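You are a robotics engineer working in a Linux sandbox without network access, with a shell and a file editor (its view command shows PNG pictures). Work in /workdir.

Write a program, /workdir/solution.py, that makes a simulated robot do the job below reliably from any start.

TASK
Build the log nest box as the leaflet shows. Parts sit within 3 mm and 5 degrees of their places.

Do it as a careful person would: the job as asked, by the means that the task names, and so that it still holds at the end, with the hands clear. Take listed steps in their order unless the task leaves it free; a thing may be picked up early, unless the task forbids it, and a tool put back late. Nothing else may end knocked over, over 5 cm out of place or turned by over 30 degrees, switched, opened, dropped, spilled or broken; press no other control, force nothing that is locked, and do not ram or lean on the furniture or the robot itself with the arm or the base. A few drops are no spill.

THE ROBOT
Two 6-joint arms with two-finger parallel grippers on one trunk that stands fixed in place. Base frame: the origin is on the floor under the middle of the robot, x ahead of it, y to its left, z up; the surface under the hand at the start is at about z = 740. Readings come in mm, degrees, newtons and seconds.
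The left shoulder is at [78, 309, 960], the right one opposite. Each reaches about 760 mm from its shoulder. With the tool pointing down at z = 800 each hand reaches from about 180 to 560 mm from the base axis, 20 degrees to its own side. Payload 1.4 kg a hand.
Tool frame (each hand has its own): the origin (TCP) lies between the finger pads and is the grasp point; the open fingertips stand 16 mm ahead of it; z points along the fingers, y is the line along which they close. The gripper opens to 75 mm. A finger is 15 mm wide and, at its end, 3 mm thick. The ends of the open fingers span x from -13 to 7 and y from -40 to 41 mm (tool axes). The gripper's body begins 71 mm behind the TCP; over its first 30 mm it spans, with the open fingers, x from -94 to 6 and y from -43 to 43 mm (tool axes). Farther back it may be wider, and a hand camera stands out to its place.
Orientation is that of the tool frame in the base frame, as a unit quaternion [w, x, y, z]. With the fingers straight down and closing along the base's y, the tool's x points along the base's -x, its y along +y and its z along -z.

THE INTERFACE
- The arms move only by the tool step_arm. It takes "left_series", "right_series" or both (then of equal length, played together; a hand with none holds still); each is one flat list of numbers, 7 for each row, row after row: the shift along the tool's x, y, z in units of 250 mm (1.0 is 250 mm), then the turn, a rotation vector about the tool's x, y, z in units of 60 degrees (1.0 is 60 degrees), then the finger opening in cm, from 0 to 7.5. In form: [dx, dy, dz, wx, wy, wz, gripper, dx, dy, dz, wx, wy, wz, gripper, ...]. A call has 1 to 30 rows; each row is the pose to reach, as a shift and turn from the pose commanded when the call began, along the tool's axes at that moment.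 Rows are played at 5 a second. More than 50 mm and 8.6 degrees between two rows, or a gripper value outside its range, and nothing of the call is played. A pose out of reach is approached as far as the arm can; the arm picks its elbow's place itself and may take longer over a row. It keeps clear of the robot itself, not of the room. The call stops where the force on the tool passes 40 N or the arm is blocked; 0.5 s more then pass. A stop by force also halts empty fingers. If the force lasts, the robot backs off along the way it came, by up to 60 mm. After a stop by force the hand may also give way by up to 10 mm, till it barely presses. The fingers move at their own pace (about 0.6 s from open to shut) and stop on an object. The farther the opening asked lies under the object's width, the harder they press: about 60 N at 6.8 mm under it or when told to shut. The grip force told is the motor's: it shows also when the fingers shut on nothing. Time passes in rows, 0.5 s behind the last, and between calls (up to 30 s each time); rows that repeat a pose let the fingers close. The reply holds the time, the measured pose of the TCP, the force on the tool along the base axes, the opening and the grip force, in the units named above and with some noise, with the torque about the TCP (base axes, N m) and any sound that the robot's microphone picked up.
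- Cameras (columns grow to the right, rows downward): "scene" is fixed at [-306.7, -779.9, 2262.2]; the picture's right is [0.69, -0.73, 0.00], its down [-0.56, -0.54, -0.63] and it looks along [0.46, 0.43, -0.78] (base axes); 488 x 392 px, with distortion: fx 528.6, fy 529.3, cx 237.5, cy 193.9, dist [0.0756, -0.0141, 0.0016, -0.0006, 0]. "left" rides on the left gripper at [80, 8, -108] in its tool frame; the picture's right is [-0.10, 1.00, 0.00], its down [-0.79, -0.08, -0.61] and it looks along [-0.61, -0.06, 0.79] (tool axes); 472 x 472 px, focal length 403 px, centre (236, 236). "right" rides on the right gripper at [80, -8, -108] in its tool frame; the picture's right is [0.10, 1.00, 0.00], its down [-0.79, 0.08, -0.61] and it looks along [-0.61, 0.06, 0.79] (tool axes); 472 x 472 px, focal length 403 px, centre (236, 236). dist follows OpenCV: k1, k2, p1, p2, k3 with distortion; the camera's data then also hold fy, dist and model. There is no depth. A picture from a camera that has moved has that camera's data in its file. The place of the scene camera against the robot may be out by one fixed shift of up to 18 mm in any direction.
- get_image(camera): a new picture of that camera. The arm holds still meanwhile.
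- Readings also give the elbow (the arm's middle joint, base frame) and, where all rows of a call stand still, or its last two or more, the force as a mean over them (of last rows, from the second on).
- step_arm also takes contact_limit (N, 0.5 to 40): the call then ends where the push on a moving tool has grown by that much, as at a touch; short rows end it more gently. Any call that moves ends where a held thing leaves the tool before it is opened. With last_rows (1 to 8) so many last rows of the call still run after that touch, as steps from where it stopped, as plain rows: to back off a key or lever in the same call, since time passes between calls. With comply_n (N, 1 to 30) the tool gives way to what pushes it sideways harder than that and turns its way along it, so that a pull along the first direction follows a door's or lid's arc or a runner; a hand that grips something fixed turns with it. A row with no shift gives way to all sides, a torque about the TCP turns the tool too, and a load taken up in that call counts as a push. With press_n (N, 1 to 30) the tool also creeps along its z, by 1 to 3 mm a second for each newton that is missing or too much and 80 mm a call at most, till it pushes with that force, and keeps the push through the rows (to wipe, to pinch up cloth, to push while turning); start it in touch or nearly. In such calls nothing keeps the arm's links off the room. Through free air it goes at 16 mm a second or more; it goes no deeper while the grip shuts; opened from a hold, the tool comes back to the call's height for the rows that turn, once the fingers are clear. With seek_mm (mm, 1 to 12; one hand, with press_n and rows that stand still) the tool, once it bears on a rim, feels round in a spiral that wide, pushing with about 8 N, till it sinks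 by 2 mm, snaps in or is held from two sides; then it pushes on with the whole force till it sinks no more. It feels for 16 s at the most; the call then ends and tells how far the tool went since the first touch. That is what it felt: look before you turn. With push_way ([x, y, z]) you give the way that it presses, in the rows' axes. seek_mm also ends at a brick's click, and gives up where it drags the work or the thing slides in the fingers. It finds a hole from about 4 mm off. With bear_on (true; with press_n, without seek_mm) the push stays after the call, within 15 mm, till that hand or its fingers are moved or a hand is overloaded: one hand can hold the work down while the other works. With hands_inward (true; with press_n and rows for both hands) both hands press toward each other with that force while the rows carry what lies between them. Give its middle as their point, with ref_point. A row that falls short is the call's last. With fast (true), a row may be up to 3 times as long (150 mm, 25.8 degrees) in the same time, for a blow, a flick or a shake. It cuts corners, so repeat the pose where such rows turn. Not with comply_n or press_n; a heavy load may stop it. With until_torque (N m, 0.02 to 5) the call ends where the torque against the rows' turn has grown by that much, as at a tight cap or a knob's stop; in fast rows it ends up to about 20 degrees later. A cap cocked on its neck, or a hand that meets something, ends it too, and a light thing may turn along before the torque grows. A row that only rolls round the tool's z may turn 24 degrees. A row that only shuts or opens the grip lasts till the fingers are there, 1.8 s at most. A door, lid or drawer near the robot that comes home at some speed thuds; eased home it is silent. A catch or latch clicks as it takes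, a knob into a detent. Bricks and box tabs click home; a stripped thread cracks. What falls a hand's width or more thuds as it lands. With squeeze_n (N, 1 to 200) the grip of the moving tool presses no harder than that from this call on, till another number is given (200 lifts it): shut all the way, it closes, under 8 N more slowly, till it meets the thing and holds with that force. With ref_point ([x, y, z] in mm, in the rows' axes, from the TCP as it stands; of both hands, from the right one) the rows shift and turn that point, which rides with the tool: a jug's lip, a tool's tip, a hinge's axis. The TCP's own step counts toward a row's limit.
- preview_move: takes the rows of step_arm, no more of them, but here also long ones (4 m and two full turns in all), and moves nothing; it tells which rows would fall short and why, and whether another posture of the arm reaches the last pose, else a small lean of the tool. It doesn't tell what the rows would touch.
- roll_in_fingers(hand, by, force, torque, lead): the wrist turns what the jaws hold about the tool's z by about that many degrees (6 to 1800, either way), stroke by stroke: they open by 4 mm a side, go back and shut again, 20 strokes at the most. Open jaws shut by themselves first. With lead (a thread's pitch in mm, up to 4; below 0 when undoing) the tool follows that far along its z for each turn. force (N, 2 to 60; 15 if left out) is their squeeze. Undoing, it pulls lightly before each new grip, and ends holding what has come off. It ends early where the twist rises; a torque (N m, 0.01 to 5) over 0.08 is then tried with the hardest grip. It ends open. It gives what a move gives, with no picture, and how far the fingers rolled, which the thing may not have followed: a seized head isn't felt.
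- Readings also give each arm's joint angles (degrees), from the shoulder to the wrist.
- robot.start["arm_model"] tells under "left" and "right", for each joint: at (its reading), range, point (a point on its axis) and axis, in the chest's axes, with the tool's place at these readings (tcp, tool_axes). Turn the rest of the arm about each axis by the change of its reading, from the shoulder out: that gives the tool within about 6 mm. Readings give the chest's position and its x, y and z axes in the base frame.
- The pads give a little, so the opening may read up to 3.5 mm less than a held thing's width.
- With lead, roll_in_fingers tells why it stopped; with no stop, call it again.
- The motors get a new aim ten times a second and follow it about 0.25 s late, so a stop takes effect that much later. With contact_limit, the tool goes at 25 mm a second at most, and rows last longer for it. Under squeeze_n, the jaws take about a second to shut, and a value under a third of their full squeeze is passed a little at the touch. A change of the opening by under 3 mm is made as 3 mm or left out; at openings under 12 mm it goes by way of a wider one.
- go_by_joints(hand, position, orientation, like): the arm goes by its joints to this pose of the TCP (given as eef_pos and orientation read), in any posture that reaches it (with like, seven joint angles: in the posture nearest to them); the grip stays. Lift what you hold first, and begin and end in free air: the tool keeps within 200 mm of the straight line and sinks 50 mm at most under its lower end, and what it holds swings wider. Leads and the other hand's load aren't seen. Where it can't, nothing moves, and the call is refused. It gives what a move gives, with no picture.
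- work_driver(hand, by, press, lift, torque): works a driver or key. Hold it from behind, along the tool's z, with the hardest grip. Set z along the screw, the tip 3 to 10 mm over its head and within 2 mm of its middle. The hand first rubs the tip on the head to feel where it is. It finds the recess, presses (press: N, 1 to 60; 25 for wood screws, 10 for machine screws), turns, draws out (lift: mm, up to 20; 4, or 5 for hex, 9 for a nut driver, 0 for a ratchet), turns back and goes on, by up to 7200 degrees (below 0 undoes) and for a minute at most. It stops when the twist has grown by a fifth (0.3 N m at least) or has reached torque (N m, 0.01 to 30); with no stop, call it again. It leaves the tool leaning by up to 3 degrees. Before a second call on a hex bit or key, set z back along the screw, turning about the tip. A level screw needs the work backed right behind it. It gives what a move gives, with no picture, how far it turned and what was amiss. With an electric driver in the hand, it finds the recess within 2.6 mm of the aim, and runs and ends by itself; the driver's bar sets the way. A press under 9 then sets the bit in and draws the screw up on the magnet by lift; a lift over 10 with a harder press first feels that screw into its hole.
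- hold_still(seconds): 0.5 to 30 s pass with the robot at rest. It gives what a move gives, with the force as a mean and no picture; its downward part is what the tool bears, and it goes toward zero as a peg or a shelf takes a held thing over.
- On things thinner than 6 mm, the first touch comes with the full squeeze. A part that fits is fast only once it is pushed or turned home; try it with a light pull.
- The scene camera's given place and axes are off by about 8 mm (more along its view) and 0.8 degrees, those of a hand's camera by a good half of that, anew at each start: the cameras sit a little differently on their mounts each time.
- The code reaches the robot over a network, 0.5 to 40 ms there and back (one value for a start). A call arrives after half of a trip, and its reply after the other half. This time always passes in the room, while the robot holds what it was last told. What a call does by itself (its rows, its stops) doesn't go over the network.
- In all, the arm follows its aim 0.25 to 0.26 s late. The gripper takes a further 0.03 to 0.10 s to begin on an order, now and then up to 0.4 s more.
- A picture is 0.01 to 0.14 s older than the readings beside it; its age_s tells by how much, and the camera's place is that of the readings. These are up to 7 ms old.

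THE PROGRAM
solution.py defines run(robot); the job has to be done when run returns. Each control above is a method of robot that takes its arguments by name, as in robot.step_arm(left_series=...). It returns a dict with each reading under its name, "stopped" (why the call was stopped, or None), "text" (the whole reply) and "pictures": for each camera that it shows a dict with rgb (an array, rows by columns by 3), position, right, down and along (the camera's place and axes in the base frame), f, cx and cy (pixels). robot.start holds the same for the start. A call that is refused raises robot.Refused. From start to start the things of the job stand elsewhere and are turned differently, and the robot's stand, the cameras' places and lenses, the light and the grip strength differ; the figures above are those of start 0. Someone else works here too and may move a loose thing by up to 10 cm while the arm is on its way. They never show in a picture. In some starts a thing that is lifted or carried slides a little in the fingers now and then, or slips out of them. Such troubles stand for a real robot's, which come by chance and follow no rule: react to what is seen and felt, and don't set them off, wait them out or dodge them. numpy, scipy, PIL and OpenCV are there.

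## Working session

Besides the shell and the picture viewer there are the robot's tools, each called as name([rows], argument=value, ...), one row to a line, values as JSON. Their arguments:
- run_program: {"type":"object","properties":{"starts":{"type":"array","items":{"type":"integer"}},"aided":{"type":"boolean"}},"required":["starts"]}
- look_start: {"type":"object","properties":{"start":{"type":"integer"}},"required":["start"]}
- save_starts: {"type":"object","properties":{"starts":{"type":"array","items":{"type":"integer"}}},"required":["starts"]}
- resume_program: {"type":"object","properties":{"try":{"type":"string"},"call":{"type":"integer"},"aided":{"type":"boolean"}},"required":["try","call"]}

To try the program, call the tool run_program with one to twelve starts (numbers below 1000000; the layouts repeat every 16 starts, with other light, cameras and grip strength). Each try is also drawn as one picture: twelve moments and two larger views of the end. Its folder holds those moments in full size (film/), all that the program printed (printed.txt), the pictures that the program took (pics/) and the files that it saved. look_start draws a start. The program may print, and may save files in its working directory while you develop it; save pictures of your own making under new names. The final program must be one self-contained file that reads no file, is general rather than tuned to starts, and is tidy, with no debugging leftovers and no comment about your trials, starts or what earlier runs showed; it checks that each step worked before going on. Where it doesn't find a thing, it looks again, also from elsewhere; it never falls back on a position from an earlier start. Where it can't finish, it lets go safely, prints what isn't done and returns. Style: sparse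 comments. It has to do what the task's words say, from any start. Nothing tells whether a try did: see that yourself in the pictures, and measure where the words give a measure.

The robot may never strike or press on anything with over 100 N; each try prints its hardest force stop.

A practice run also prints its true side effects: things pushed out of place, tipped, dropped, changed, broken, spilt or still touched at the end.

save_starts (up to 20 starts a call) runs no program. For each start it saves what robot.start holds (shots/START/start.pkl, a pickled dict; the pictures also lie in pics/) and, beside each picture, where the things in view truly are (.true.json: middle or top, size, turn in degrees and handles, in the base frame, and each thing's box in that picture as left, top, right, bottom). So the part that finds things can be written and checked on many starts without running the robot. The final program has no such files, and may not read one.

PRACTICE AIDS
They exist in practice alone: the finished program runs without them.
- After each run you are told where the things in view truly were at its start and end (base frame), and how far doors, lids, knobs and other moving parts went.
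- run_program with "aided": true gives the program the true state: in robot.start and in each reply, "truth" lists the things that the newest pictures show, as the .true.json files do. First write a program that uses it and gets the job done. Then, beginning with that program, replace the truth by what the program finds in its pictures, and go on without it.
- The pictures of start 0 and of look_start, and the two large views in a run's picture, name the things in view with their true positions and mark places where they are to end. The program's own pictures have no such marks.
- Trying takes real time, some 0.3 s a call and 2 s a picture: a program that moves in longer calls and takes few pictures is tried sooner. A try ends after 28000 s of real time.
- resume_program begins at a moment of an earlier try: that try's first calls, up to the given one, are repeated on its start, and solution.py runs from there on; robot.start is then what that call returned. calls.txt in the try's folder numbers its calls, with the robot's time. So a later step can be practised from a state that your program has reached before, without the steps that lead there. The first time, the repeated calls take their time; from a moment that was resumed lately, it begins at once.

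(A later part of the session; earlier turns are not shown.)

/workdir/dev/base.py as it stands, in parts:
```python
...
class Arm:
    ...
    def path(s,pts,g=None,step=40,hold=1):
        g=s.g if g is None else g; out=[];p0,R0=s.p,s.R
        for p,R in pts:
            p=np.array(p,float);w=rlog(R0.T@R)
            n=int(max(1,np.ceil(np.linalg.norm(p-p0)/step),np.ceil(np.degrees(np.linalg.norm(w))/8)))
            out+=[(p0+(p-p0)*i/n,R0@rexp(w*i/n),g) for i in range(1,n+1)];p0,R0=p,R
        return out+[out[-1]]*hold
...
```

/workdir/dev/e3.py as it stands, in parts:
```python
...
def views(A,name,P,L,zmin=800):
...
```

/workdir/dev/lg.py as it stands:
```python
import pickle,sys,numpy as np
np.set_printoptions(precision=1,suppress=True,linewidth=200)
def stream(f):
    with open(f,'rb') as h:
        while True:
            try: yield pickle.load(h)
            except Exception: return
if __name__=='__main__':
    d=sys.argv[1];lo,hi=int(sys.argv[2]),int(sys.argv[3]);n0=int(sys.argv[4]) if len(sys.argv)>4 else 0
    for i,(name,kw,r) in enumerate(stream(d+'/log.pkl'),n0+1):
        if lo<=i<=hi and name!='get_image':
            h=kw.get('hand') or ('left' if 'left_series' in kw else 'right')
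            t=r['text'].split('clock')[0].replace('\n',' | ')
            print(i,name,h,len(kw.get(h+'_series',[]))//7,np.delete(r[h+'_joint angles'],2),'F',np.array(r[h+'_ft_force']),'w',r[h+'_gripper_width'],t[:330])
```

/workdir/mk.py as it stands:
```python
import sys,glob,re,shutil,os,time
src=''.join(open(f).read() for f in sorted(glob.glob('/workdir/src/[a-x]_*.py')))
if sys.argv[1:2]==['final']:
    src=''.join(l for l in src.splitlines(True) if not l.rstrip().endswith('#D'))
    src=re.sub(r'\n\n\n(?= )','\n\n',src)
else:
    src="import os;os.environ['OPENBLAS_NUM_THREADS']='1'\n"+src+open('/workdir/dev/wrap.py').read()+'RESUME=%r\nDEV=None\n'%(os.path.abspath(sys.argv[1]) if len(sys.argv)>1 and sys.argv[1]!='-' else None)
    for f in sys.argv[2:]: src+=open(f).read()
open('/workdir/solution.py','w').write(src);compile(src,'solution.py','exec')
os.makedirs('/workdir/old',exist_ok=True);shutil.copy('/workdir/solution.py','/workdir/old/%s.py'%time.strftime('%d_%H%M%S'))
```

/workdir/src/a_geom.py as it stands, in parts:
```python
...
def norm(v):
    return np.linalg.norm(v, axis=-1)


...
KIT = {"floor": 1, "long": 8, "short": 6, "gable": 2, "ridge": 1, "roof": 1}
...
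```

View /workdir/v/a.png

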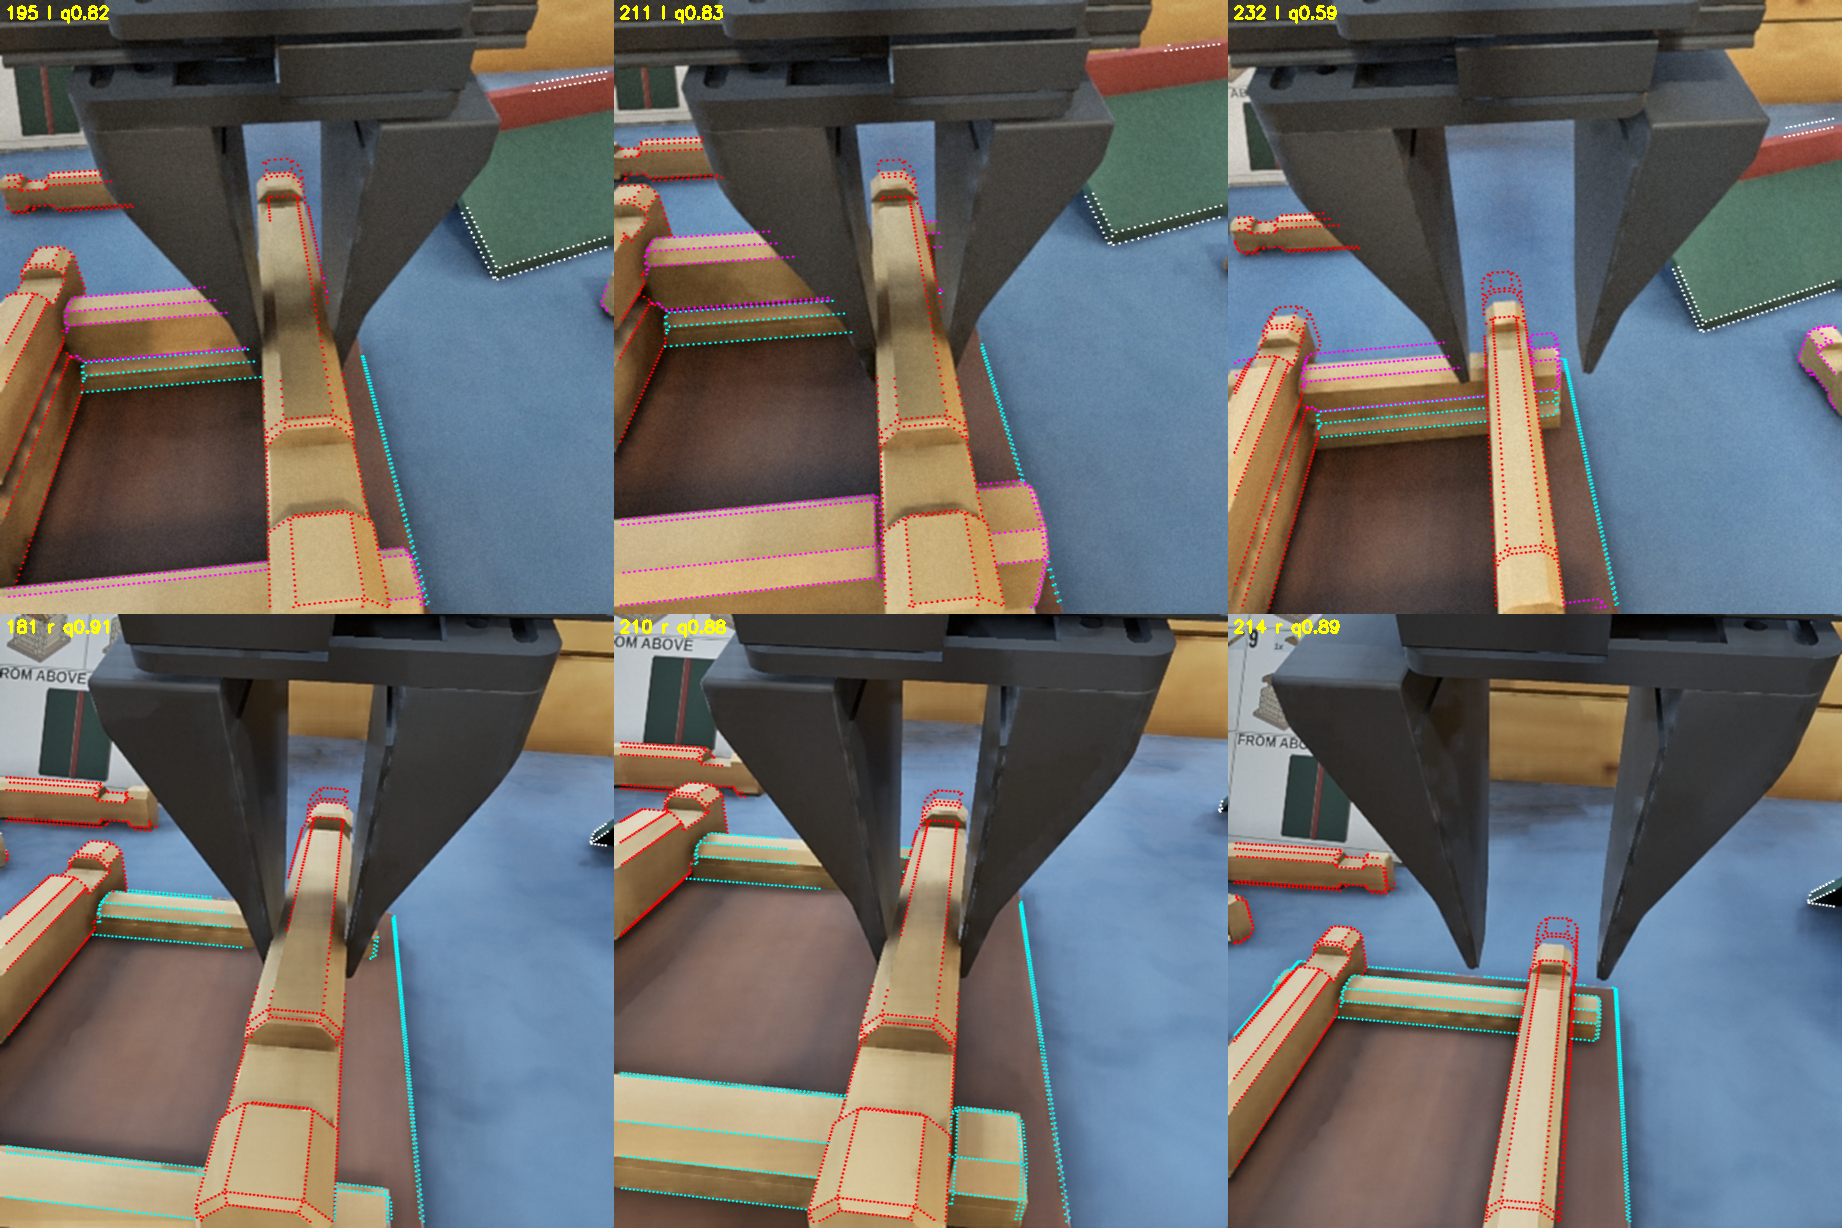

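```bash
cd /workdir && cat > dev/ev.py <<'E'
# when parts appear / vanish
import sys;sys.path.insert(0,'/workdir/dev')
from vw import *
for d in sys.argv[1:]:
    prev=[];out=[]
    for n,h,eye,q,P in (v[:5] for v in stream(d+'/views.pkl')):
        if n>18:
            for sign,A,B in (('+',P,prev),('-',prev,P)):
                for k in KIT:
                    a,b=[x for x in A if x[0]==k],[x for x in B if x[0]==k]
                    if len(a)>len(b):
                        for x in sorted(a,key=lambda x:-min([norm(x[1][:3,3]-y[1][:3,3]) for y in b]+[1e3]))[:len(a)-len(b)]: out.append('%d%s%s%s(%d,%d)'%(n,sign,k,'F'*x[2],*x[1][:2,3]))
        prev=P
    print(d,' '.join(out),'| end',{k:sum(x[0]==k for x in P) for k in KIT if sum(x[0]==k for x in P)!=KIT[k]})
E
python3 dev/ev.py runs/010_*
```

```text
runs/010_start0 19+short(507,-227) 19+short(466,-306) 19+short(476,-455) 22+long(661,360) 22+long(583,313) 26+gable(737,491) 29+short(448,-158) 29+short(462,-382) 35+short(582,-110) 48+long(754,244) 201+gable(287,371) 265-gable(288,366) | end {}
runs/010_start1 21+short(325,-420) 26+gable(557,408) 28+long(644,196) 31+short(409,-264) 37+short(578,-505) 131+gable(195,89) 169-gable(195,90) 171+gable(227,175) 171+gable(157,228) 171+gable(138,334) 239-gable(156,230) 258-gable(227,175) 290+gable(219,162) 292-gable(219,162) 297-gable(154,185) 309+gable(179,540) 309+gable(229,541) 319+gable(261,-248) 321-gable(261,-248) 340-gable(154,185) 342+gable(236,380) 345-gable(236,380) 347+gable(179,537) 351+gable(260,-257) 354-gable(260,-257) 365-gable(179,537) 367+gable(185,562) 373-gable(196,579) 375-gable(239,633) | end {'short': 5}
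runs/010_start3 21+short(322,-301) 21+short(334,-257) 21+short(357,-214) 23+short(451,-402) 26+long(269,300) 32+ridge(671,21) 36+long(296,615) 96+gable(153,310) 175+gable(150,385) 178-gable(150,385) 183+gable(162,252) 267+gable(171,351) | end {'gable': 5}
runs/010_start4 20+short(411,-342) 22+short(531,-445) 39+long(359,237) 41+gable(628,462) 76-short(574,-89) 86+short(552,-501) 109-long(360,235) 129+gable(291,210) 147-gable(291,210) 320-long(720,67) 358+gable(334,273) 360-gable(334,273) 382+long(360,235) | end {'long': 7}
runs/010_start6 20+gable(337,-344) 22+short(286,-253) 22+ridge(296,-125) 22+roof(522,-358) 24+gable(273,360) 30+short(303,-406) 34+short(266,-637) 34+short(258,-508) 34+short(249,-457) 39+long(220,168) 39+long(268,174) 54+long(228,-114) 179+gable(136,542) 248-gable(335,-345) | end {'short': 5, 'gable': 3}
runs/010_start7 25+short(444,-415) 30+long(342,189) 32+short(413,-212) 41+short(423,-458) 48+long(430,397) 73+short(537,-511) 126+short(494,-655) 377-roof(773,-357) | end {'roof': 0}
```

```bash
cd /workdir && wc -l src/*.py dev/*.py mk.py && cat src/a_geom.py src/b_view.py
```

```text
   230 src/a_geom.py
   310 src/b_view.py
   364 src/c_world.py
   160 src/d_hand.py
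   203 src/e_plan.py
   506 src/f_task.py
    18 dev/a1.py
    11 dev/a2.py
    76 dev/base.py
    23 dev/c1.py
    56 dev/dims.py
     7 dev/dims2.py
    30 dev/e2.py
    37 dev/e3.py
    41 dev/e4.py
    34 dev/e5.py
     8 dev/ed.py
    14 dev/ev.py
    16 dev/idn.py
    47 dev/kin.py
    18 dev/lay.py
    14 dev/lg.py
    21 dev/lib.py
    17 dev/mont.py
    18 dev/reach.py
    31 dev/s1.py
    15 dev/s2.py
    29 dev/sm.py
    11 dev/t1.py
    13 dev/t2.py
    23 dev/t3.py
    71 dev/t4.py
    18 dev/t5.py
    33 dev/t6.py
    35 dev/t7.py
    34 dev/t7b.py
    15 dev/t8.py
    37 dev/t9.py
   139 dev/vis0.py
    29 dev/vw.py
    53 dev/wrap.py
    11 dev/zoom.py
    10 mk.py
  2886 total
"""Builds the log nest box with two arms, guided by the hand cameras.

Lengths are in mm and angles in degrees. Poses are 4 x 4 matrices.
"""
import itertools

import cv2
import numpy as np
from scipy.spatial import ConvexHull
from scipy.spatial.transform import Rotation

cv2.setNumThreads(1)
RNG = np.random.default_rng(0)
RAD = np.pi / 180
TABLE = 740.0
SIDE = {"left": 1, "right": -1}


# ---------------------------------------------------------------- poses

def pose(rotation=None, position=(0, 0, 0)):
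    m = np.eye(4)
    m[:3, 3] = position
    if rotation is not None:
        m[:3, :3] = rotation
    return m


def shift(x=0.0, y=0.0, z=0.0):
    return pose(None, (x, y, z))


def turn(axis, angle):
    i, j = {"x": (1, 2), "y": (2, 0), "z": (0, 1)}[axis]
    m = np.eye(4)
    m[i, i] = m[j, j] = np.cos(angle * RAD)
    m[j, i] = np.sin(angle * RAD)
    m[i, j] = -m[j, i]
    return m


def inv(m):
    return pose(m[:3, :3].T, -m[:3, :3].T @ m[:3, 3])


def apply(m, points):
    return points @ m[:3, :3].T + m[:3, 3]


def from_twist(t):
    return pose(cv2.Rodrigues(np.asarray(t[3:], float) * RAD)[0], t[:3])


def to_twist(m):
    return np.r_[m[:3, 3], Rotation.from_matrix(m[:3, :3]).as_rotvec() / RAD]


def adjoint(m):
    """Carries a twist in the frame m over to the frame that m is given in."""
    r = m[:3, :3]
    return np.block([[r, np.cross(m[:3, 3], r.T).T * RAD], [np.zeros((3, 3)), r]])


def on_table(x, y, yaw):
    return shift(x, y, TABLE) @ turn("z", yaw)


def heading(m):
    return np.arctan2(m[1, 0], m[0, 0]) / RAD


def wrap(angle, period=360):
    return (angle + period / 2) % period - period / 2


def norm(v):
    return np.linalg.norm(v, axis=-1)


# ---------------------------------------------------------------- arm kinematics

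DOWN = np.diag([-1.0, 1, -1, 1])
FOREARM, FOREARM_BEND = np.hypot(245, 60), np.arctan2(60, 245) / RAD
JOINT_MIN = np.array([-100, -40, 24, -84, 15, -113.0])
JOINT_MAX = np.array([100, 112, 160, 85, 165, 113.0])


def axis_of(side):
    return np.array([60.0, 300 * side, 960])


def chain(side, q):
    """Frames of the six joints and of the tool."""
    j1 = pose(None, axis_of(side)) @ turn("z", -q[0] * side)
    j2 = j1 @ shift(20) @ turn("y", q[1])
    j3 = j2 @ shift(z=264) @ turn("y", q[2] - 90)
    j4 = j3 @ shift(245, 0, 60) @ turn("y", q[3] - 90)
    j5 = j4 @ shift(z=-74) @ turn("x", (q[4] - 90) * side)
    j6 = j5 @ turn("z", q[5] * side)
    return j1, j2, j3, j4, j5, j6, j6 @ DOWN @ shift(44, 0, 166.3)


def forward(side, q):
    return chain(side, q)[6]


def jacobian(side, q):
    """Twist of the tool, in its own axes, per degree of each joint."""
    *joints, tool = chain(side, q)
    axes = np.array([j[:3, k] * s for j, k, s in zip(joints, (2, 1, 1, 1, 0, 2), (-side, 1, 1, 1, side, side))])
    levers = tool[:3, 3] - np.array([j[:3, 3] for j in joints])
    return np.hstack([np.cross(axes, levers) * RAD @ tool[:3, :3], axes @ tool[:3, :3]]).T


def inverse(side, tool):
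    """Joint angles for one tool pose or a stack of them; NaN where out of reach."""
    w = tool[..., :3, 3] - 44 * tool[..., :3, 0] - 166.3 * tool[..., :3, 2] - axis_of(side)
    swing = np.arctan2(w[..., 1], w[..., 0])
    c, s, r = np.cos(swing)[..., None], np.sin(swing)[..., None], tool[..., :3, :3] * [-1, 1, -1]
    out, across = c * r[..., 0, :] + s * r[..., 1, :], c * r[..., 1, :] - s * r[..., 0, :]
    pitch = np.arctan2(out[..., 2], r[..., 2, 2])
    x, z = np.hypot(w[..., 0], w[..., 1]) - 20 + 74 * np.sin(pitch), w[..., 2] + 74 * np.cos(pitch)
    cosine = (x * x + z * z - 264 ** 2 - FOREARM ** 2) / (2 * 264 * FOREARM)
    bend = np.where(np.abs(cosine) < 1, np.arccos(np.clip(cosine, -1, 1)), np.nan)
    q2 = (np.arctan2(x, z) - np.arctan2(FOREARM * np.sin(bend), 264 + FOREARM * cosine)) / RAD
    q3 = bend / RAD + FOREARM_BEND
    return np.stack([-swing * side / RAD, q2, q3, 180 + pitch / RAD - q2 - q3,
                     90 - np.arcsin(np.clip(across[..., 2], -1, 1)) * side / RAD,
                     np.arctan2(across[..., 0], across[..., 1]) * side / RAD], -1)


def joint_room(q):
    """Degrees left to the nearest joint limit; negative where out of reach."""
    return np.nan_to_num(np.minimum(q - JOINT_MIN, JOINT_MAX - q).min(-1), nan=-99)


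# ---------------------------------------------------------------- shapes of the parts

BLUE, WOOD, BROWN, RED, GREEN, OTHER = range(6)
LONG_NOTCH, SHORT_NOTCH, NOTCH_WIDTH = 62.0, 52.0, 19.2


def planes_of(hull):
    return hull.equations[np.unique(hull.equations.round(4) + 0.0, axis=0, return_index=True)[1]]


class Shape:
    """A part as coloured convex pieces: x along it, z up from its underside."""

    def __init__(self, pieces):
        self.pieces, edges = [], []
        for colour, corners in pieces:
            hull = ConvexHull(corners)
            self.pieces.append((colour, corners, planes_of(hull)))
            normal = hull.equations[:, :3]
            for f, neighbours in enumerate(hull.neighbors):
                for k, g in enumerate(neighbours):
                    if g > f and normal[f] @ normal[g] < 0.97:
                        edges.append([*corners[np.delete(hull.simplices[f], k)], normal[f], normal[g]])
        self.edges = np.array(edges)
        hull = ConvexHull(np.vstack([corners for _, corners in pieces]))
        self.corners, self.hull = hull.points[hull.vertices], planes_of(hull)
        self.size = np.ptp(self.corners, axis=0)
        self.centre = np.array([0, 0, self.size[2] / 2])
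        length = norm(self.edges[:, 1] - self.edges[:, 0])
        picks = self.edges[RNG.choice(len(length), 150, p=length / length.sum())]
        along = RNG.random((150, 1))
        skin, outward = picks[:, 0] * along + picks[:, 1] * (1 - along), picks[:, 2] + picks[:, 3]
        outward /= norm(outward)[:, None]
        self.skin = np.vstack([self.corners, skin])
        self.inner = (skin - 3 * outward)[:70]
        depth = [(self.inner @ planes[:, :3].T + planes[:, 3]).max(1) for _, _, planes in self.pieces]
        self.inner_colour = np.array([colour for colour, _ in pieces])[np.argmin(depth, 0)]
        outer = skin + 5 * outward
        self.outer = np.maximum(outer[self.distance(outer) > 2.5][:50], [-999, -999, 0])

    def distance(self, points):
        return (points @ self.hull[:, :3].T + self.hull[:, 3]).max(-1)


def box(xs, ys, zs):
    return np.array(list(itertools.product(xs, ys, zs)), float)


def bar(start, end, width=18.0, height=28.0):
    """A piece of a log: eight-sided, with bevelled ends."""
    rim = np.array([(width / 2, height / 2 - 4), (width / 2 - 4, height / 2)])
    rings = [(x, rim) for x in (start + 1.05, end - 1.05)] + [(x, rim * (1 - 2 / np.array([width, height]))) for x in (start, end)]
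    return np.array([(x, s * y, height / 2 + t * z) for x, ring in rings for y, z in ring for s in (-1, 1) for t in (-1, 1)])


def both_ends(*pieces):
    return [piece * [s, 1, 1] for piece in pieces for s in (-1, 1)]


def log_pieces(length, notch):
    a, b = notch - NOTCH_WIDTH / 2, notch + NOTCH_WIDTH / 2
    return [bar(-a, a)] + both_ends(bar(b, length / 2), box((a - 1.05, b + 1.05), (-9, 9), (7.3, 20.7)))


def make_shapes():
    a, b = SHORT_NOTCH - NOTCH_WIDTH / 2, SHORT_NOTCH + NOTCH_WIDTH / 2
    shoulder = np.array([(x, y, z) for x, z in ((8.4, 7), (75, 7), (75, 17.5), (8.4, 64.1)) for y in (-9, 9)], float)
    gable = [box((-a, a), (-9, 9), (0, 7)), box((-8.4, 8.4), (-9, 9), (7, 51.4))]
    gable += both_ends(shoulder, box((b, 75), (-9, 9), (0, 7)))
    ridge = [bar(-52.4, 52.4, 14, 16)] + both_ends(bar(71.6, 87.5, 14, 16), box((52, 72), (-7, 7), (2.5, 15.8)))
    plate = np.vstack([box((-84.9, 84.9), (-94.6, 94.6), (1, 14.9)), box((-83.9, 83.9), (-93.6, 93.6), (0, 15.9))])
    sills = [np.maximum(p - [0, 0, 14], [-999, -999, 0]) + [0, s * LONG_NOTCH, 16]
             for p in log_pieces(150, SHORT_NOTCH) for s in (-1, 1)]
    slope = np.array([(x, y, z) for y, z in ((0, 57.4), (82, 0), (82, 8.5), (0, 65.9)) for x in (-100, 100)], float)
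    return {
        "long": Shape([(WOOD, p) for p in log_pieces(175, LONG_NOTCH)]),
        "short": Shape([(WOOD, p) for p in log_pieces(150, SHORT_NOTCH)]),
        "gable": Shape([(WOOD, p) for p in gable]),
        "ridge": Shape([(RED, p) for p in ridge]),
        "floor": Shape([(BROWN, plate)] + [(WOOD, p) for p in sills]),
        "roof": Shape([(RED, box((-100, 100), (-7, 7), (59.4, 85))), (GREEN, slope), (GREEN, slope * [1, -1, 1])]),
    }


SHAPES = make_shapes()
KIT = {"floor": 1, "long": 8, "short": 6, "gable": 2, "ridge": 1, "roof": 1}


def resting(kind, fallen):
    """Pose of a part that stands, or lies on its side, at the origin of the table."""
    size = SHAPES[kind].size
    return shift(0, size[2] / 2, size[1] / 2) @ turn("x", 90) if fallen else np.eye(4)


# ---------------------------------------------------------------- pictures

# Outline of a finger as the hand camera sees it: tool x, y outward from its pad, tool z.
FINGER = np.array([[-56.33, 2.57, -42.78], [-7.82, -0.19, 12.49], [6.19, 0.38, 16.25], [6.33, 2.81, 14.73],
                   [6.55, 7.45, -12.39], [6.76, 24.93, -54.9], [6.92, 24.74, -63.97]])
# How well a pixel's colour (columns) agrees with an expected colour (rows).
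AGREEMENT = np.array([[1, 0, 0, 0, 0, 0.5], [0, 1, 0.6, 0.1, 0, 0.4], [0, 0.3, 1, 0.5, 0, 0.4],
                      [0, 0, 0.5, 1, 0, 0.3], [0, 0, 0, 0, 1, 0.4]], np.float32)
GAMMA = 2.2
CHROMA = np.array([[-0.28, 0.23], [0.1, -0.25], [0.2, -0.1], [0.55, 0], [-0.38, -0.06]])


def chroma_of(rgb):
    level = np.log(np.maximum(rgb, 0) + 4)
    return level[..., [0, 2]] - level[..., 1:2]


class Camera:
    """A hand camera: where it sits on the tool, and its colour cast."""

    def __init__(self, side):
        along, right = np.array([-0.6085, -0.059 * side, 0.7914]), np.array([-0.0965 * side, 0.9953, 0])
        along /= norm(along)
        right -= along * (along @ right)
        right /= norm(right)
        self.side = side
        self.drawing = pose(np.array([right, np.cross(along, right), along]).T, (80, 7.7 * side, -107.7))
        self.mount = self.drawing
        self.cast_sum, self.cast_weight = np.zeros(2), 1e-3

    def colours(self, rgb):
        chroma = chroma_of(cv2.GaussianBlur(rgb, (0, 0), 0.8))
        offsets = chroma[::4, ::4].reshape(-1, 2) - CHROMA[BLUE]
        near = offsets[norm(offsets - self.cast_sum / self.cast_weight) < 0.14]
        if len(near) > 1500:
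            self.cast_sum = self.cast_sum + np.median(near, 0) * len(near)
            self.cast_weight += len(near)
        u, v = np.moveaxis(chroma - self.cast_sum / self.cast_weight, 2, 0)
        hue, strength = np.arctan2(-v, u) / RAD, np.hypot(u, v)
        colour = np.full(u.shape, OTHER, np.uint8)
        colour[(v - u > 0.33) & (v > 0.08)] = BLUE
        colour[(hue > 45) & (hue < 115) & (strength > 0.08)] = WOOD
        colour[(hue > 0) & (hue <= 45) & (strength > 0.1)] = BROWN
        colour[(hue > -30) & (hue <= 16) & (strength > 0.32)] = RED
        colour[(u < -0.17) & (v < 0.07)] = GREEN
        return colour

    def finger_edges(self, view, opening, mount):
        lines = []
        for s in (-1, 1):
            outline = (FINGER + [0, opening / 2, 0]) * [1, s, 1]
            lines += zip(outline, outline[1:], (22, 4, 1, 8, 16, 2))
        lines.append((*np.array([[10.22, self.side * (opening / 2 + y), -66.35] for y in (-30, 2)]), 12))
        uv, normal = [], []
        for a, b, n in lines:
            uv.append(view.pixels(apply(inv(mount), a + (b - a) * (np.arange(n)[:, None] + 0.5) / n)))
            d = np.diff(view.pixels(apply(inv(mount), np.array([a, b]))), axis=0)[0]
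            normal += [np.array([d[1], -d[0]]) / norm(d)] * n
        return np.vstack(uv), np.array(normal)

    def calibrate(self, shots):
        """Find the true mount from the fingers' edges in some (view, opening) pairs."""
        spread, x = np.array([2.2, 2.2, 4.5, 0.46, 0.46, 0.46]), np.zeros(6)
        for stage, reach in enumerate((40, 40, 20, 6, 4, 3, 2)):
            rates, strengths = [], []
            for view, opening in shots:
                def edges(at):
                    return self.finger_edges(view, opening, self.drawing @ from_twist(at * spread))
                uv, normal = edges(x)
                rates.append(np.array([((edges(x + 0.1 * e)[0] - uv) * normal).sum(1) * 10 for e in np.eye(6)]).T)
                level = np.log(view.profiles(uv, normal, reach + 1).clip(0) + 25)
                strengths.append(norm(level[:, 4:] - level[:, :-4]) * view.contains(uv)[:, None])
            rate, strength = np.vstack(rates), np.vstack(strengths)
            if stage < 3:
                strength, step = cv2.GaussianBlur(np.minimum(strength, 0.35), (17, 1), 4), np.zeros(6)
                for width in (1, 0.4, 0.15):
                    tries = np.vstack([step, step + RNG.normal(size=(3000, 6)) * width])
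                    where = np.clip((tries @ rate.T + reach) * 2 + 0.5, 0, 4 * reach).astype(int)
                    score = strength[np.arange(len(rate)), where].sum(1) - 0.05 * ((tries + x) ** 2).sum(1)
                    step = tries[score.argmax()]
            else:
                miss, height = peaks(strength, strength[:, 1:-1].argmax(1) + 1)
                weight = np.clip(height / 0.3, 0, 1) * (height > 0.1) / (1 + (4 * miss / reach) ** 2) / (reach / 2) ** 2
                step = np.linalg.solve(rate.T @ (rate * weight[:, None]) + np.eye(6), rate.T @ (weight * miss) - x)
            x = x + step
        self.mount = self.drawing @ from_twist(x * spread)

    def hidden(self, view, opening):
        """The pixels that the gripper covers."""
        outline = np.vstack([1.5 * FINGER[0] - 0.5 * FINGER[1], FINGER, [7, 25, -75]]) + [0, opening / 2, 0]
        rack = np.array([[10.2, opening / 2 + y, z] for y, z in ((-39, -66.3), (25, -66.3), (25, -90), (-39, -90))])
        body = np.array([[0, y, z] for y, z in ((-60, -68), (60, -68), (60, -100), (-60, -100))])
        mask = np.zeros(view.rgb.shape[:2], np.uint8)
        for corners in (outline, outline * [1, -1, 1], rack * [1, self.side, 1], body):
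            cv2.fillPoly(mask, [view.pixels(apply(inv(self.mount), corners)).round().astype(np.int32)], 1)
        return grow(mask, 4)


def grow(mask, radius):
    return cv2.dilate(mask.astype(np.uint8), np.ones((2 * radius + 1,) * 2, np.uint8)) > 0


def peaks(strength, index):
    """Offset from the middle, in pixels, and height of one peak in each row of half-pixel steps."""
    rows = np.arange(len(index))
    a, b, c = (strength[rows, index + k] for k in (-1, 0, 1))
    fraction = np.clip(0.5 * (a - c) / (a - 2 * b + c - 1e-9), -1, 1)
    return (index + fraction - (strength.shape[1] - 1) / 2) / 2, b


class Edges:
    """Points on visible edges: their body, place on it, pixel, normal, and the colours on both sides."""

    def __init__(self, **fields):
        self.__dict__.update(fields)

    def __getitem__(self, which):
        return Edges(**{name: values[which] for name, values in vars(self).items()})

    def __len__(self):
        return len(self.body)


class View:
    """One picture. Bodies are given to it as (shape, pose in the camera's frame) pairs."""

    def __init__(self, picture, camera, opening):
        self.rgb = picture["rgb"].astype(np.float32)
        self.focal, self.middle = picture["f"], np.array([picture["cx"], picture["cy"]]) - 0.5
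        self.last = np.array(self.rgb.shape[1::-1]) - 1
        self.colour = camera.colours(self.rgb)
        self.hidden = camera.hidden(self, opening)
        self.hidden[[0, -1]] = self.hidden[:, [0, -1]] = True
        self.maps, self.eye, self.quality = {}, None, 0.0

    def pixels(self, points):
        return points[..., :2] / np.maximum(points[..., 2:], 1) * self.focal + self.middle

    def rays(self, uv):
        return np.c_[(uv - self.middle) / self.focal, np.ones(len(uv))]

    def contains(self, uv):
        return ((uv > 4) & (uv < self.last - 4)).all(-1)

    def lookup(self, image, uv):
        index = np.clip(uv + 0.5, 0, self.last).astype(int)
        return image[index[..., 1], index[..., 0]]

    def shows(self, uv):
        return self.contains(uv) & ~self.lookup(self.hidden, uv)

    def outline(self, bodies):
        mask = np.zeros(self.colour.shape, np.uint8)
        for shape, m in bodies:
            for _, corners, _ in shape.pieces:
                points = apply(m, corners)
                if points[:, 2].min() > 1:
                    cv2.fillConvexPoly(mask, cv2.convexHull(self.pixels(points).round().astype(np.int32)), 1)
        return mask > 0

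    def cast(self, uv, bodies):
        """Depth, body, colour and surface normal that each pixel should show."""
        rays, n = self.rays(uv), len(uv)
        depth, owner, colour, normal = np.full(n, 1e5), np.full(n, -1), np.full(n, BLUE), np.zeros((n, 3))

        def within(corners, among):
            box_uv, u, v = self.pixels(corners), uv[among, 0], uv[among, 1]
            (u0, v0), (u1, v1) = box_uv.min(0), box_uv.max(0)
            return among[(u >= u0) & (u <= u1) & (v >= v0) & (v <= v1)]

        for b, (shape, m) in enumerate(bodies):
            near = within(apply(m, shape.corners), np.arange(n))
            for piece_colour, corners, planes in shape.pieces if len(near) else ():
                i = within(apply(m, corners), near)
                facing = planes[:, :3] @ m[:3, :3].T
                slope = facing @ rays[i].T
                t = (facing @ m[:3, 3] - planes[:, 3])[:, None] / (slope + 1e-12)
                entries = np.where(slope < 0, t, -1e9)
                entry = entries.max(0)
                hit = (entry < np.where(slope < 0, 1e9, t).min(0)) & (entry > 0) & (entry < depth[i])
                j = i[hit]
                depth[j], owner[j], colour[j], normal[j] = entry[hit], b, piece_colour, facing[entries[:, hit].argmax(0)]
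        return depth, owner, colour, normal

    def edges(self, bodies, which, step=5.0):
        body, local, ends = [], [], []
        for b in which:
            shape, m = bodies[b]
            seen = ((inv(m)[:3, 3] - shape.edges[:, :1]) * shape.edges[:, 2:]).sum(2).max(1) > 0
            body += [b] * seen.sum()
            local.append(shape.edges[seen, :2])
            ends.append(apply(m, local[-1]))
        body, local, ends = np.array(body, int), np.vstack(local), np.vstack(ends)
        run = np.diff(self.pixels(ends), axis=1)[:, 0]
        length = np.minimum(norm(run), 500) * (ends[..., 2].min(1) > 15)
        step = max(step, length.sum() / 9000)
        count = np.where(length > 4, np.maximum(length / step, 1), 0).astype(int)
        e = np.repeat(np.arange(len(count)), count)
        t = ((np.arange(len(e)) - np.repeat(np.cumsum(count) - count, count) + 0.5) / count[e])[:, None]
        points = ends[e, 0] * (1 - t) + ends[e, 1] * t
        found = Edges(body=body[e], local=local[e, 0] * (1 - t) + local[e, 1] * t, points=points, uv=self.pixels(points),
                      normal=run[e, ::-1] * [-1, 1] / norm(run[e])[:, None],
                      lengthwise=np.abs(local[e, 0, 0] - local[e, 1, 0]) > 1)
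        found = found[self.shows(found.uv)]
        found = found[self.cast(found.uv, bodies)[0] > found.points[:, 2] - 0.4]
        sides = np.array([-1, 1])[:, None, None] * found.normal
        depth, owner, _, facing = self.cast((found.uv + 0.3 * sides).reshape(-1, 2), bodies)
        behind, owner, facing = depth.reshape(2, -1) - found.points[:, 2], owner.reshape(2, -1), facing.reshape(2, -1, 3)
        parallel = (facing[0] * facing[1]).sum(1)
        crease = (owner[0] != owner[1]) | (parallel < 0.9) | (np.abs(((behind[1] - behind[0])[:, None] * facing[0] * self.rays(found.uv)).sum(1)) > 2)
        found = found[(owner == found.body).any(0) & crease]
        sides = np.array([-1, 1])[:, None, None] * found.normal
        _, owner, colour, _ = self.cast((found.uv + 2.5 * sides).reshape(-1, 2), bodies)
        found.owner, found.colour = owner.reshape(2, -1).T, colour.reshape(2, -1).T
        found.border = found.colour[:, 0] != found.colour[:, 1]
        return found

    def motion(self, points, frame):
        """Pixel motion of points per unit of twist in a frame, both given in the camera's frame."""
        z = points[:, 2]
        rate = np.zeros((len(z), 2, 3))
        rate[:, 0, 0] = rate[:, 1, 1] = 1
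        rate[:, :, 2] = -points[:, :2] / z[:, None]
        rate = rate @ frame[:3, :3] * (self.focal / z)[:, None, None]
        return np.concatenate([rate, np.cross(apply(inv(frame), points)[:, None], rate) * RAD], 2)

    def profiles(self, uv, normal, reach):
        offsets, total = np.arange(-reach, reach + 0.01, 0.5)[None, :, None], 0
        for aside in (-1.3, 0, 1.3):
            at = ((uv + aside * normal[:, ::-1] * [1, -1])[:, None] + normal[:, None] * offsets).astype(np.float32)
            total = total + cv2.remap(self.rgb, at[..., 0], at[..., 1], cv2.INTER_CUBIC, borderMode=cv2.BORDER_REPLICATE)
        return total / 3

    def match(self, edges, uv, reach):
        """Offset along the normal of the picture's edge next to each point, and a weight for it."""
        profile = self.profiles(uv, edges.normal, reach + 2)
        level = profile.mean((1, 2), keepdims=True) + 1
        light = level / GAMMA * (profile.clip(0) / level) ** GAMMA
        strength = norm(light[:, 5:-2] - light[:, 2:-5])
        expected = CHROMA[edges.colour[:, 1]] - CHROMA[edges.colour[:, 0]]
        chroma = chroma_of(profile)
        change = ((chroma[:, 7:] - chroma[:, :-7]) * expected[:, None]).sum(2) / ((expected ** 2).sum(1)[:, None] + 1e-9)
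        fitting = np.where(edges.border[:, None], np.clip(change / 0.3, 0, 1), 1)[:, 1:-1]
        offsets = (np.arange(fitting.shape[1]) - (fitting.shape[1] - 1) / 2) / 2
        middle = strength[:, 1:-1]
        score = (middle >= strength[:, 2:]) * (middle > strength[:, :-2]) * np.minimum(middle, 30) * fitting
        best = (score * np.exp(-0.5 * (offsets / (0.6 * reach)) ** 2)).argmax(1)
        miss, height = peaks(strength, best + 1)
        return miss, np.clip((height - 5) / 20, 0, 1) * (score > 0)[np.arange(len(best)), best] * fitting[np.arange(len(best)), best]

    def evidence(self, blur):
        """Blurred maps: five of colour agreement, then four of edge strength by direction."""
        if not self.maps:
            level = np.log(cv2.GaussianBlur(self.rgb, (0, 0), 0.7) + 20)
            dx, dy = cv2.Sobel(level, -1, 1, 0, scale=1 / 8), cv2.Sobel(level, -1, 0, 1, scale=1 / 8)
            xx, xy, yy = (cv2.transform(a * b, np.ones((1, 3))) for a, b in ((dx, dx), (dx, dy), (dy, dy)))
            slopes = [np.minimum(np.sqrt(np.abs(s)) / 0.07, 1) for s in (xx, (xx + yy) / 2 + xy, yy, (xx + yy) / 2 - xy)]
            self.maps[0] = np.array([*AGREEMENT[:, self.colour], *slopes])
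            self.maps[0][:, self.hidden] = np.float32([0.6] * 5 + [0.35] * 4)[:, None]
        if blur not in self.maps:
            self.maps[blur] = np.array([cv2.blur(m, (blur, blur)) for m in self.maps[0]])
        return self.maps[blur]

    def search(self, edges, motion, covariance, tries=400):
        """The twist, out of a Gaussian, under which the edges fit best: a random search, coarse to fine."""
        keep = RNG.permutation(len(edges))[:330]
        edges, motion = edges[keep], motion[keep]
        values, vectors = np.linalg.eigh(covariance)
        root = vectors * np.sqrt(np.maximum(values, 0))
        motion, b = motion @ root, edges.border
        across = (motion * edges.normal[:, :, None]).sum(1)
        stiffness = across.T @ across / len(edges)
        direction = np.round(np.arctan2(edges.normal[:, 1], edges.normal[:, 0]) / RAD / 45).astype(int) % 4
        layer = np.r_[5 + direction, edges.colour[b, 0], edges.colour[b, 1]]
        uv = np.vstack([edges.uv, (edges.uv - 2.5 * edges.normal)[b], (edges.uv + 2.5 * edges.normal)[b]])
        motion = np.vstack([motion, motion[b], motion[b]]).reshape(-1, 6).T.astype(np.float32)
        best, width = np.zeros(6), 1.3 * np.sqrt(np.linalg.eigvalsh(stiffness)[-1])
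        for stage in itertools.count():
            maps = self.evidence(13 if width > 9 else 5 if width > 2.5 else 0)
            weight = np.r_[np.full(len(edges), 0.3 if width > 9 else 1), np.ones(2 * b.sum())]
            spread = np.linalg.cholesky(np.linalg.inv(np.eye(6) * (1 + stage) / 1.7 + stiffness / width ** 2 * (stage > 0)))
            x = np.vstack([best, best + RNG.normal(size=(tries * (3 if width > 9 else 1), 6)) @ spread.T])
            at = uv.astype(np.float32) + (x.astype(np.float32) @ motion).reshape(len(x), -1, 2)
            at = np.clip(at + 0.5, 0, self.last.astype(np.float32)).astype(np.int32)
            score = maps[layer, at[..., 1], at[..., 0]] @ weight / (weight.sum() + 30) - 0.003 * (x * x).sum(1)
            top = np.argsort(-score)[:6]
            top = top[norm((x[top] - x[top[0]]) @ across.T) / np.sqrt(len(edges)) < width]
            best, width = x[top].mean(0), width * 0.45
            if width < 0.5:
                return root @ best

    def refine(self, edges, motion, covariance, start):
        """Robust least squares on the edges; gives the offsets and the normal equations."""
        rate, x = (motion * edges.normal[:, :, None]).sum(1), start
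        for reach in (4, 2.5, 2):
            miss, weight = self.match(edges, edges.uv + motion @ x, reach)
            miss = miss + rate @ x
            for _ in range(2):
                w = weight / (1 + ((miss - rate @ x) / (reach / 3)) ** 2) * np.where(edges.border, 0.6, 0.3)
                information, pull = rate.T @ (rate * w[:, None]), rate.T @ (w * miss)
                x = covariance @ np.linalg.solve(np.eye(len(x)) + information @ covariance, pull)
        edges.good = (np.abs(miss - rate @ x) < 1.3) & (weight > 0.25)
        return x, information, pull

    def agreement(self, edges, moved=0):
        """Per edge point, how well the colours on its two sides agree with those expected."""
        at = (edges.uv + moved)[:, None] + 2.5 * np.array([-1, 1])[:, None] * edges.normal[:, None]
        return np.where(self.shows(at), AGREEMENT[edges.colour, self.lookup(self.colour, at)], np.nan)
```

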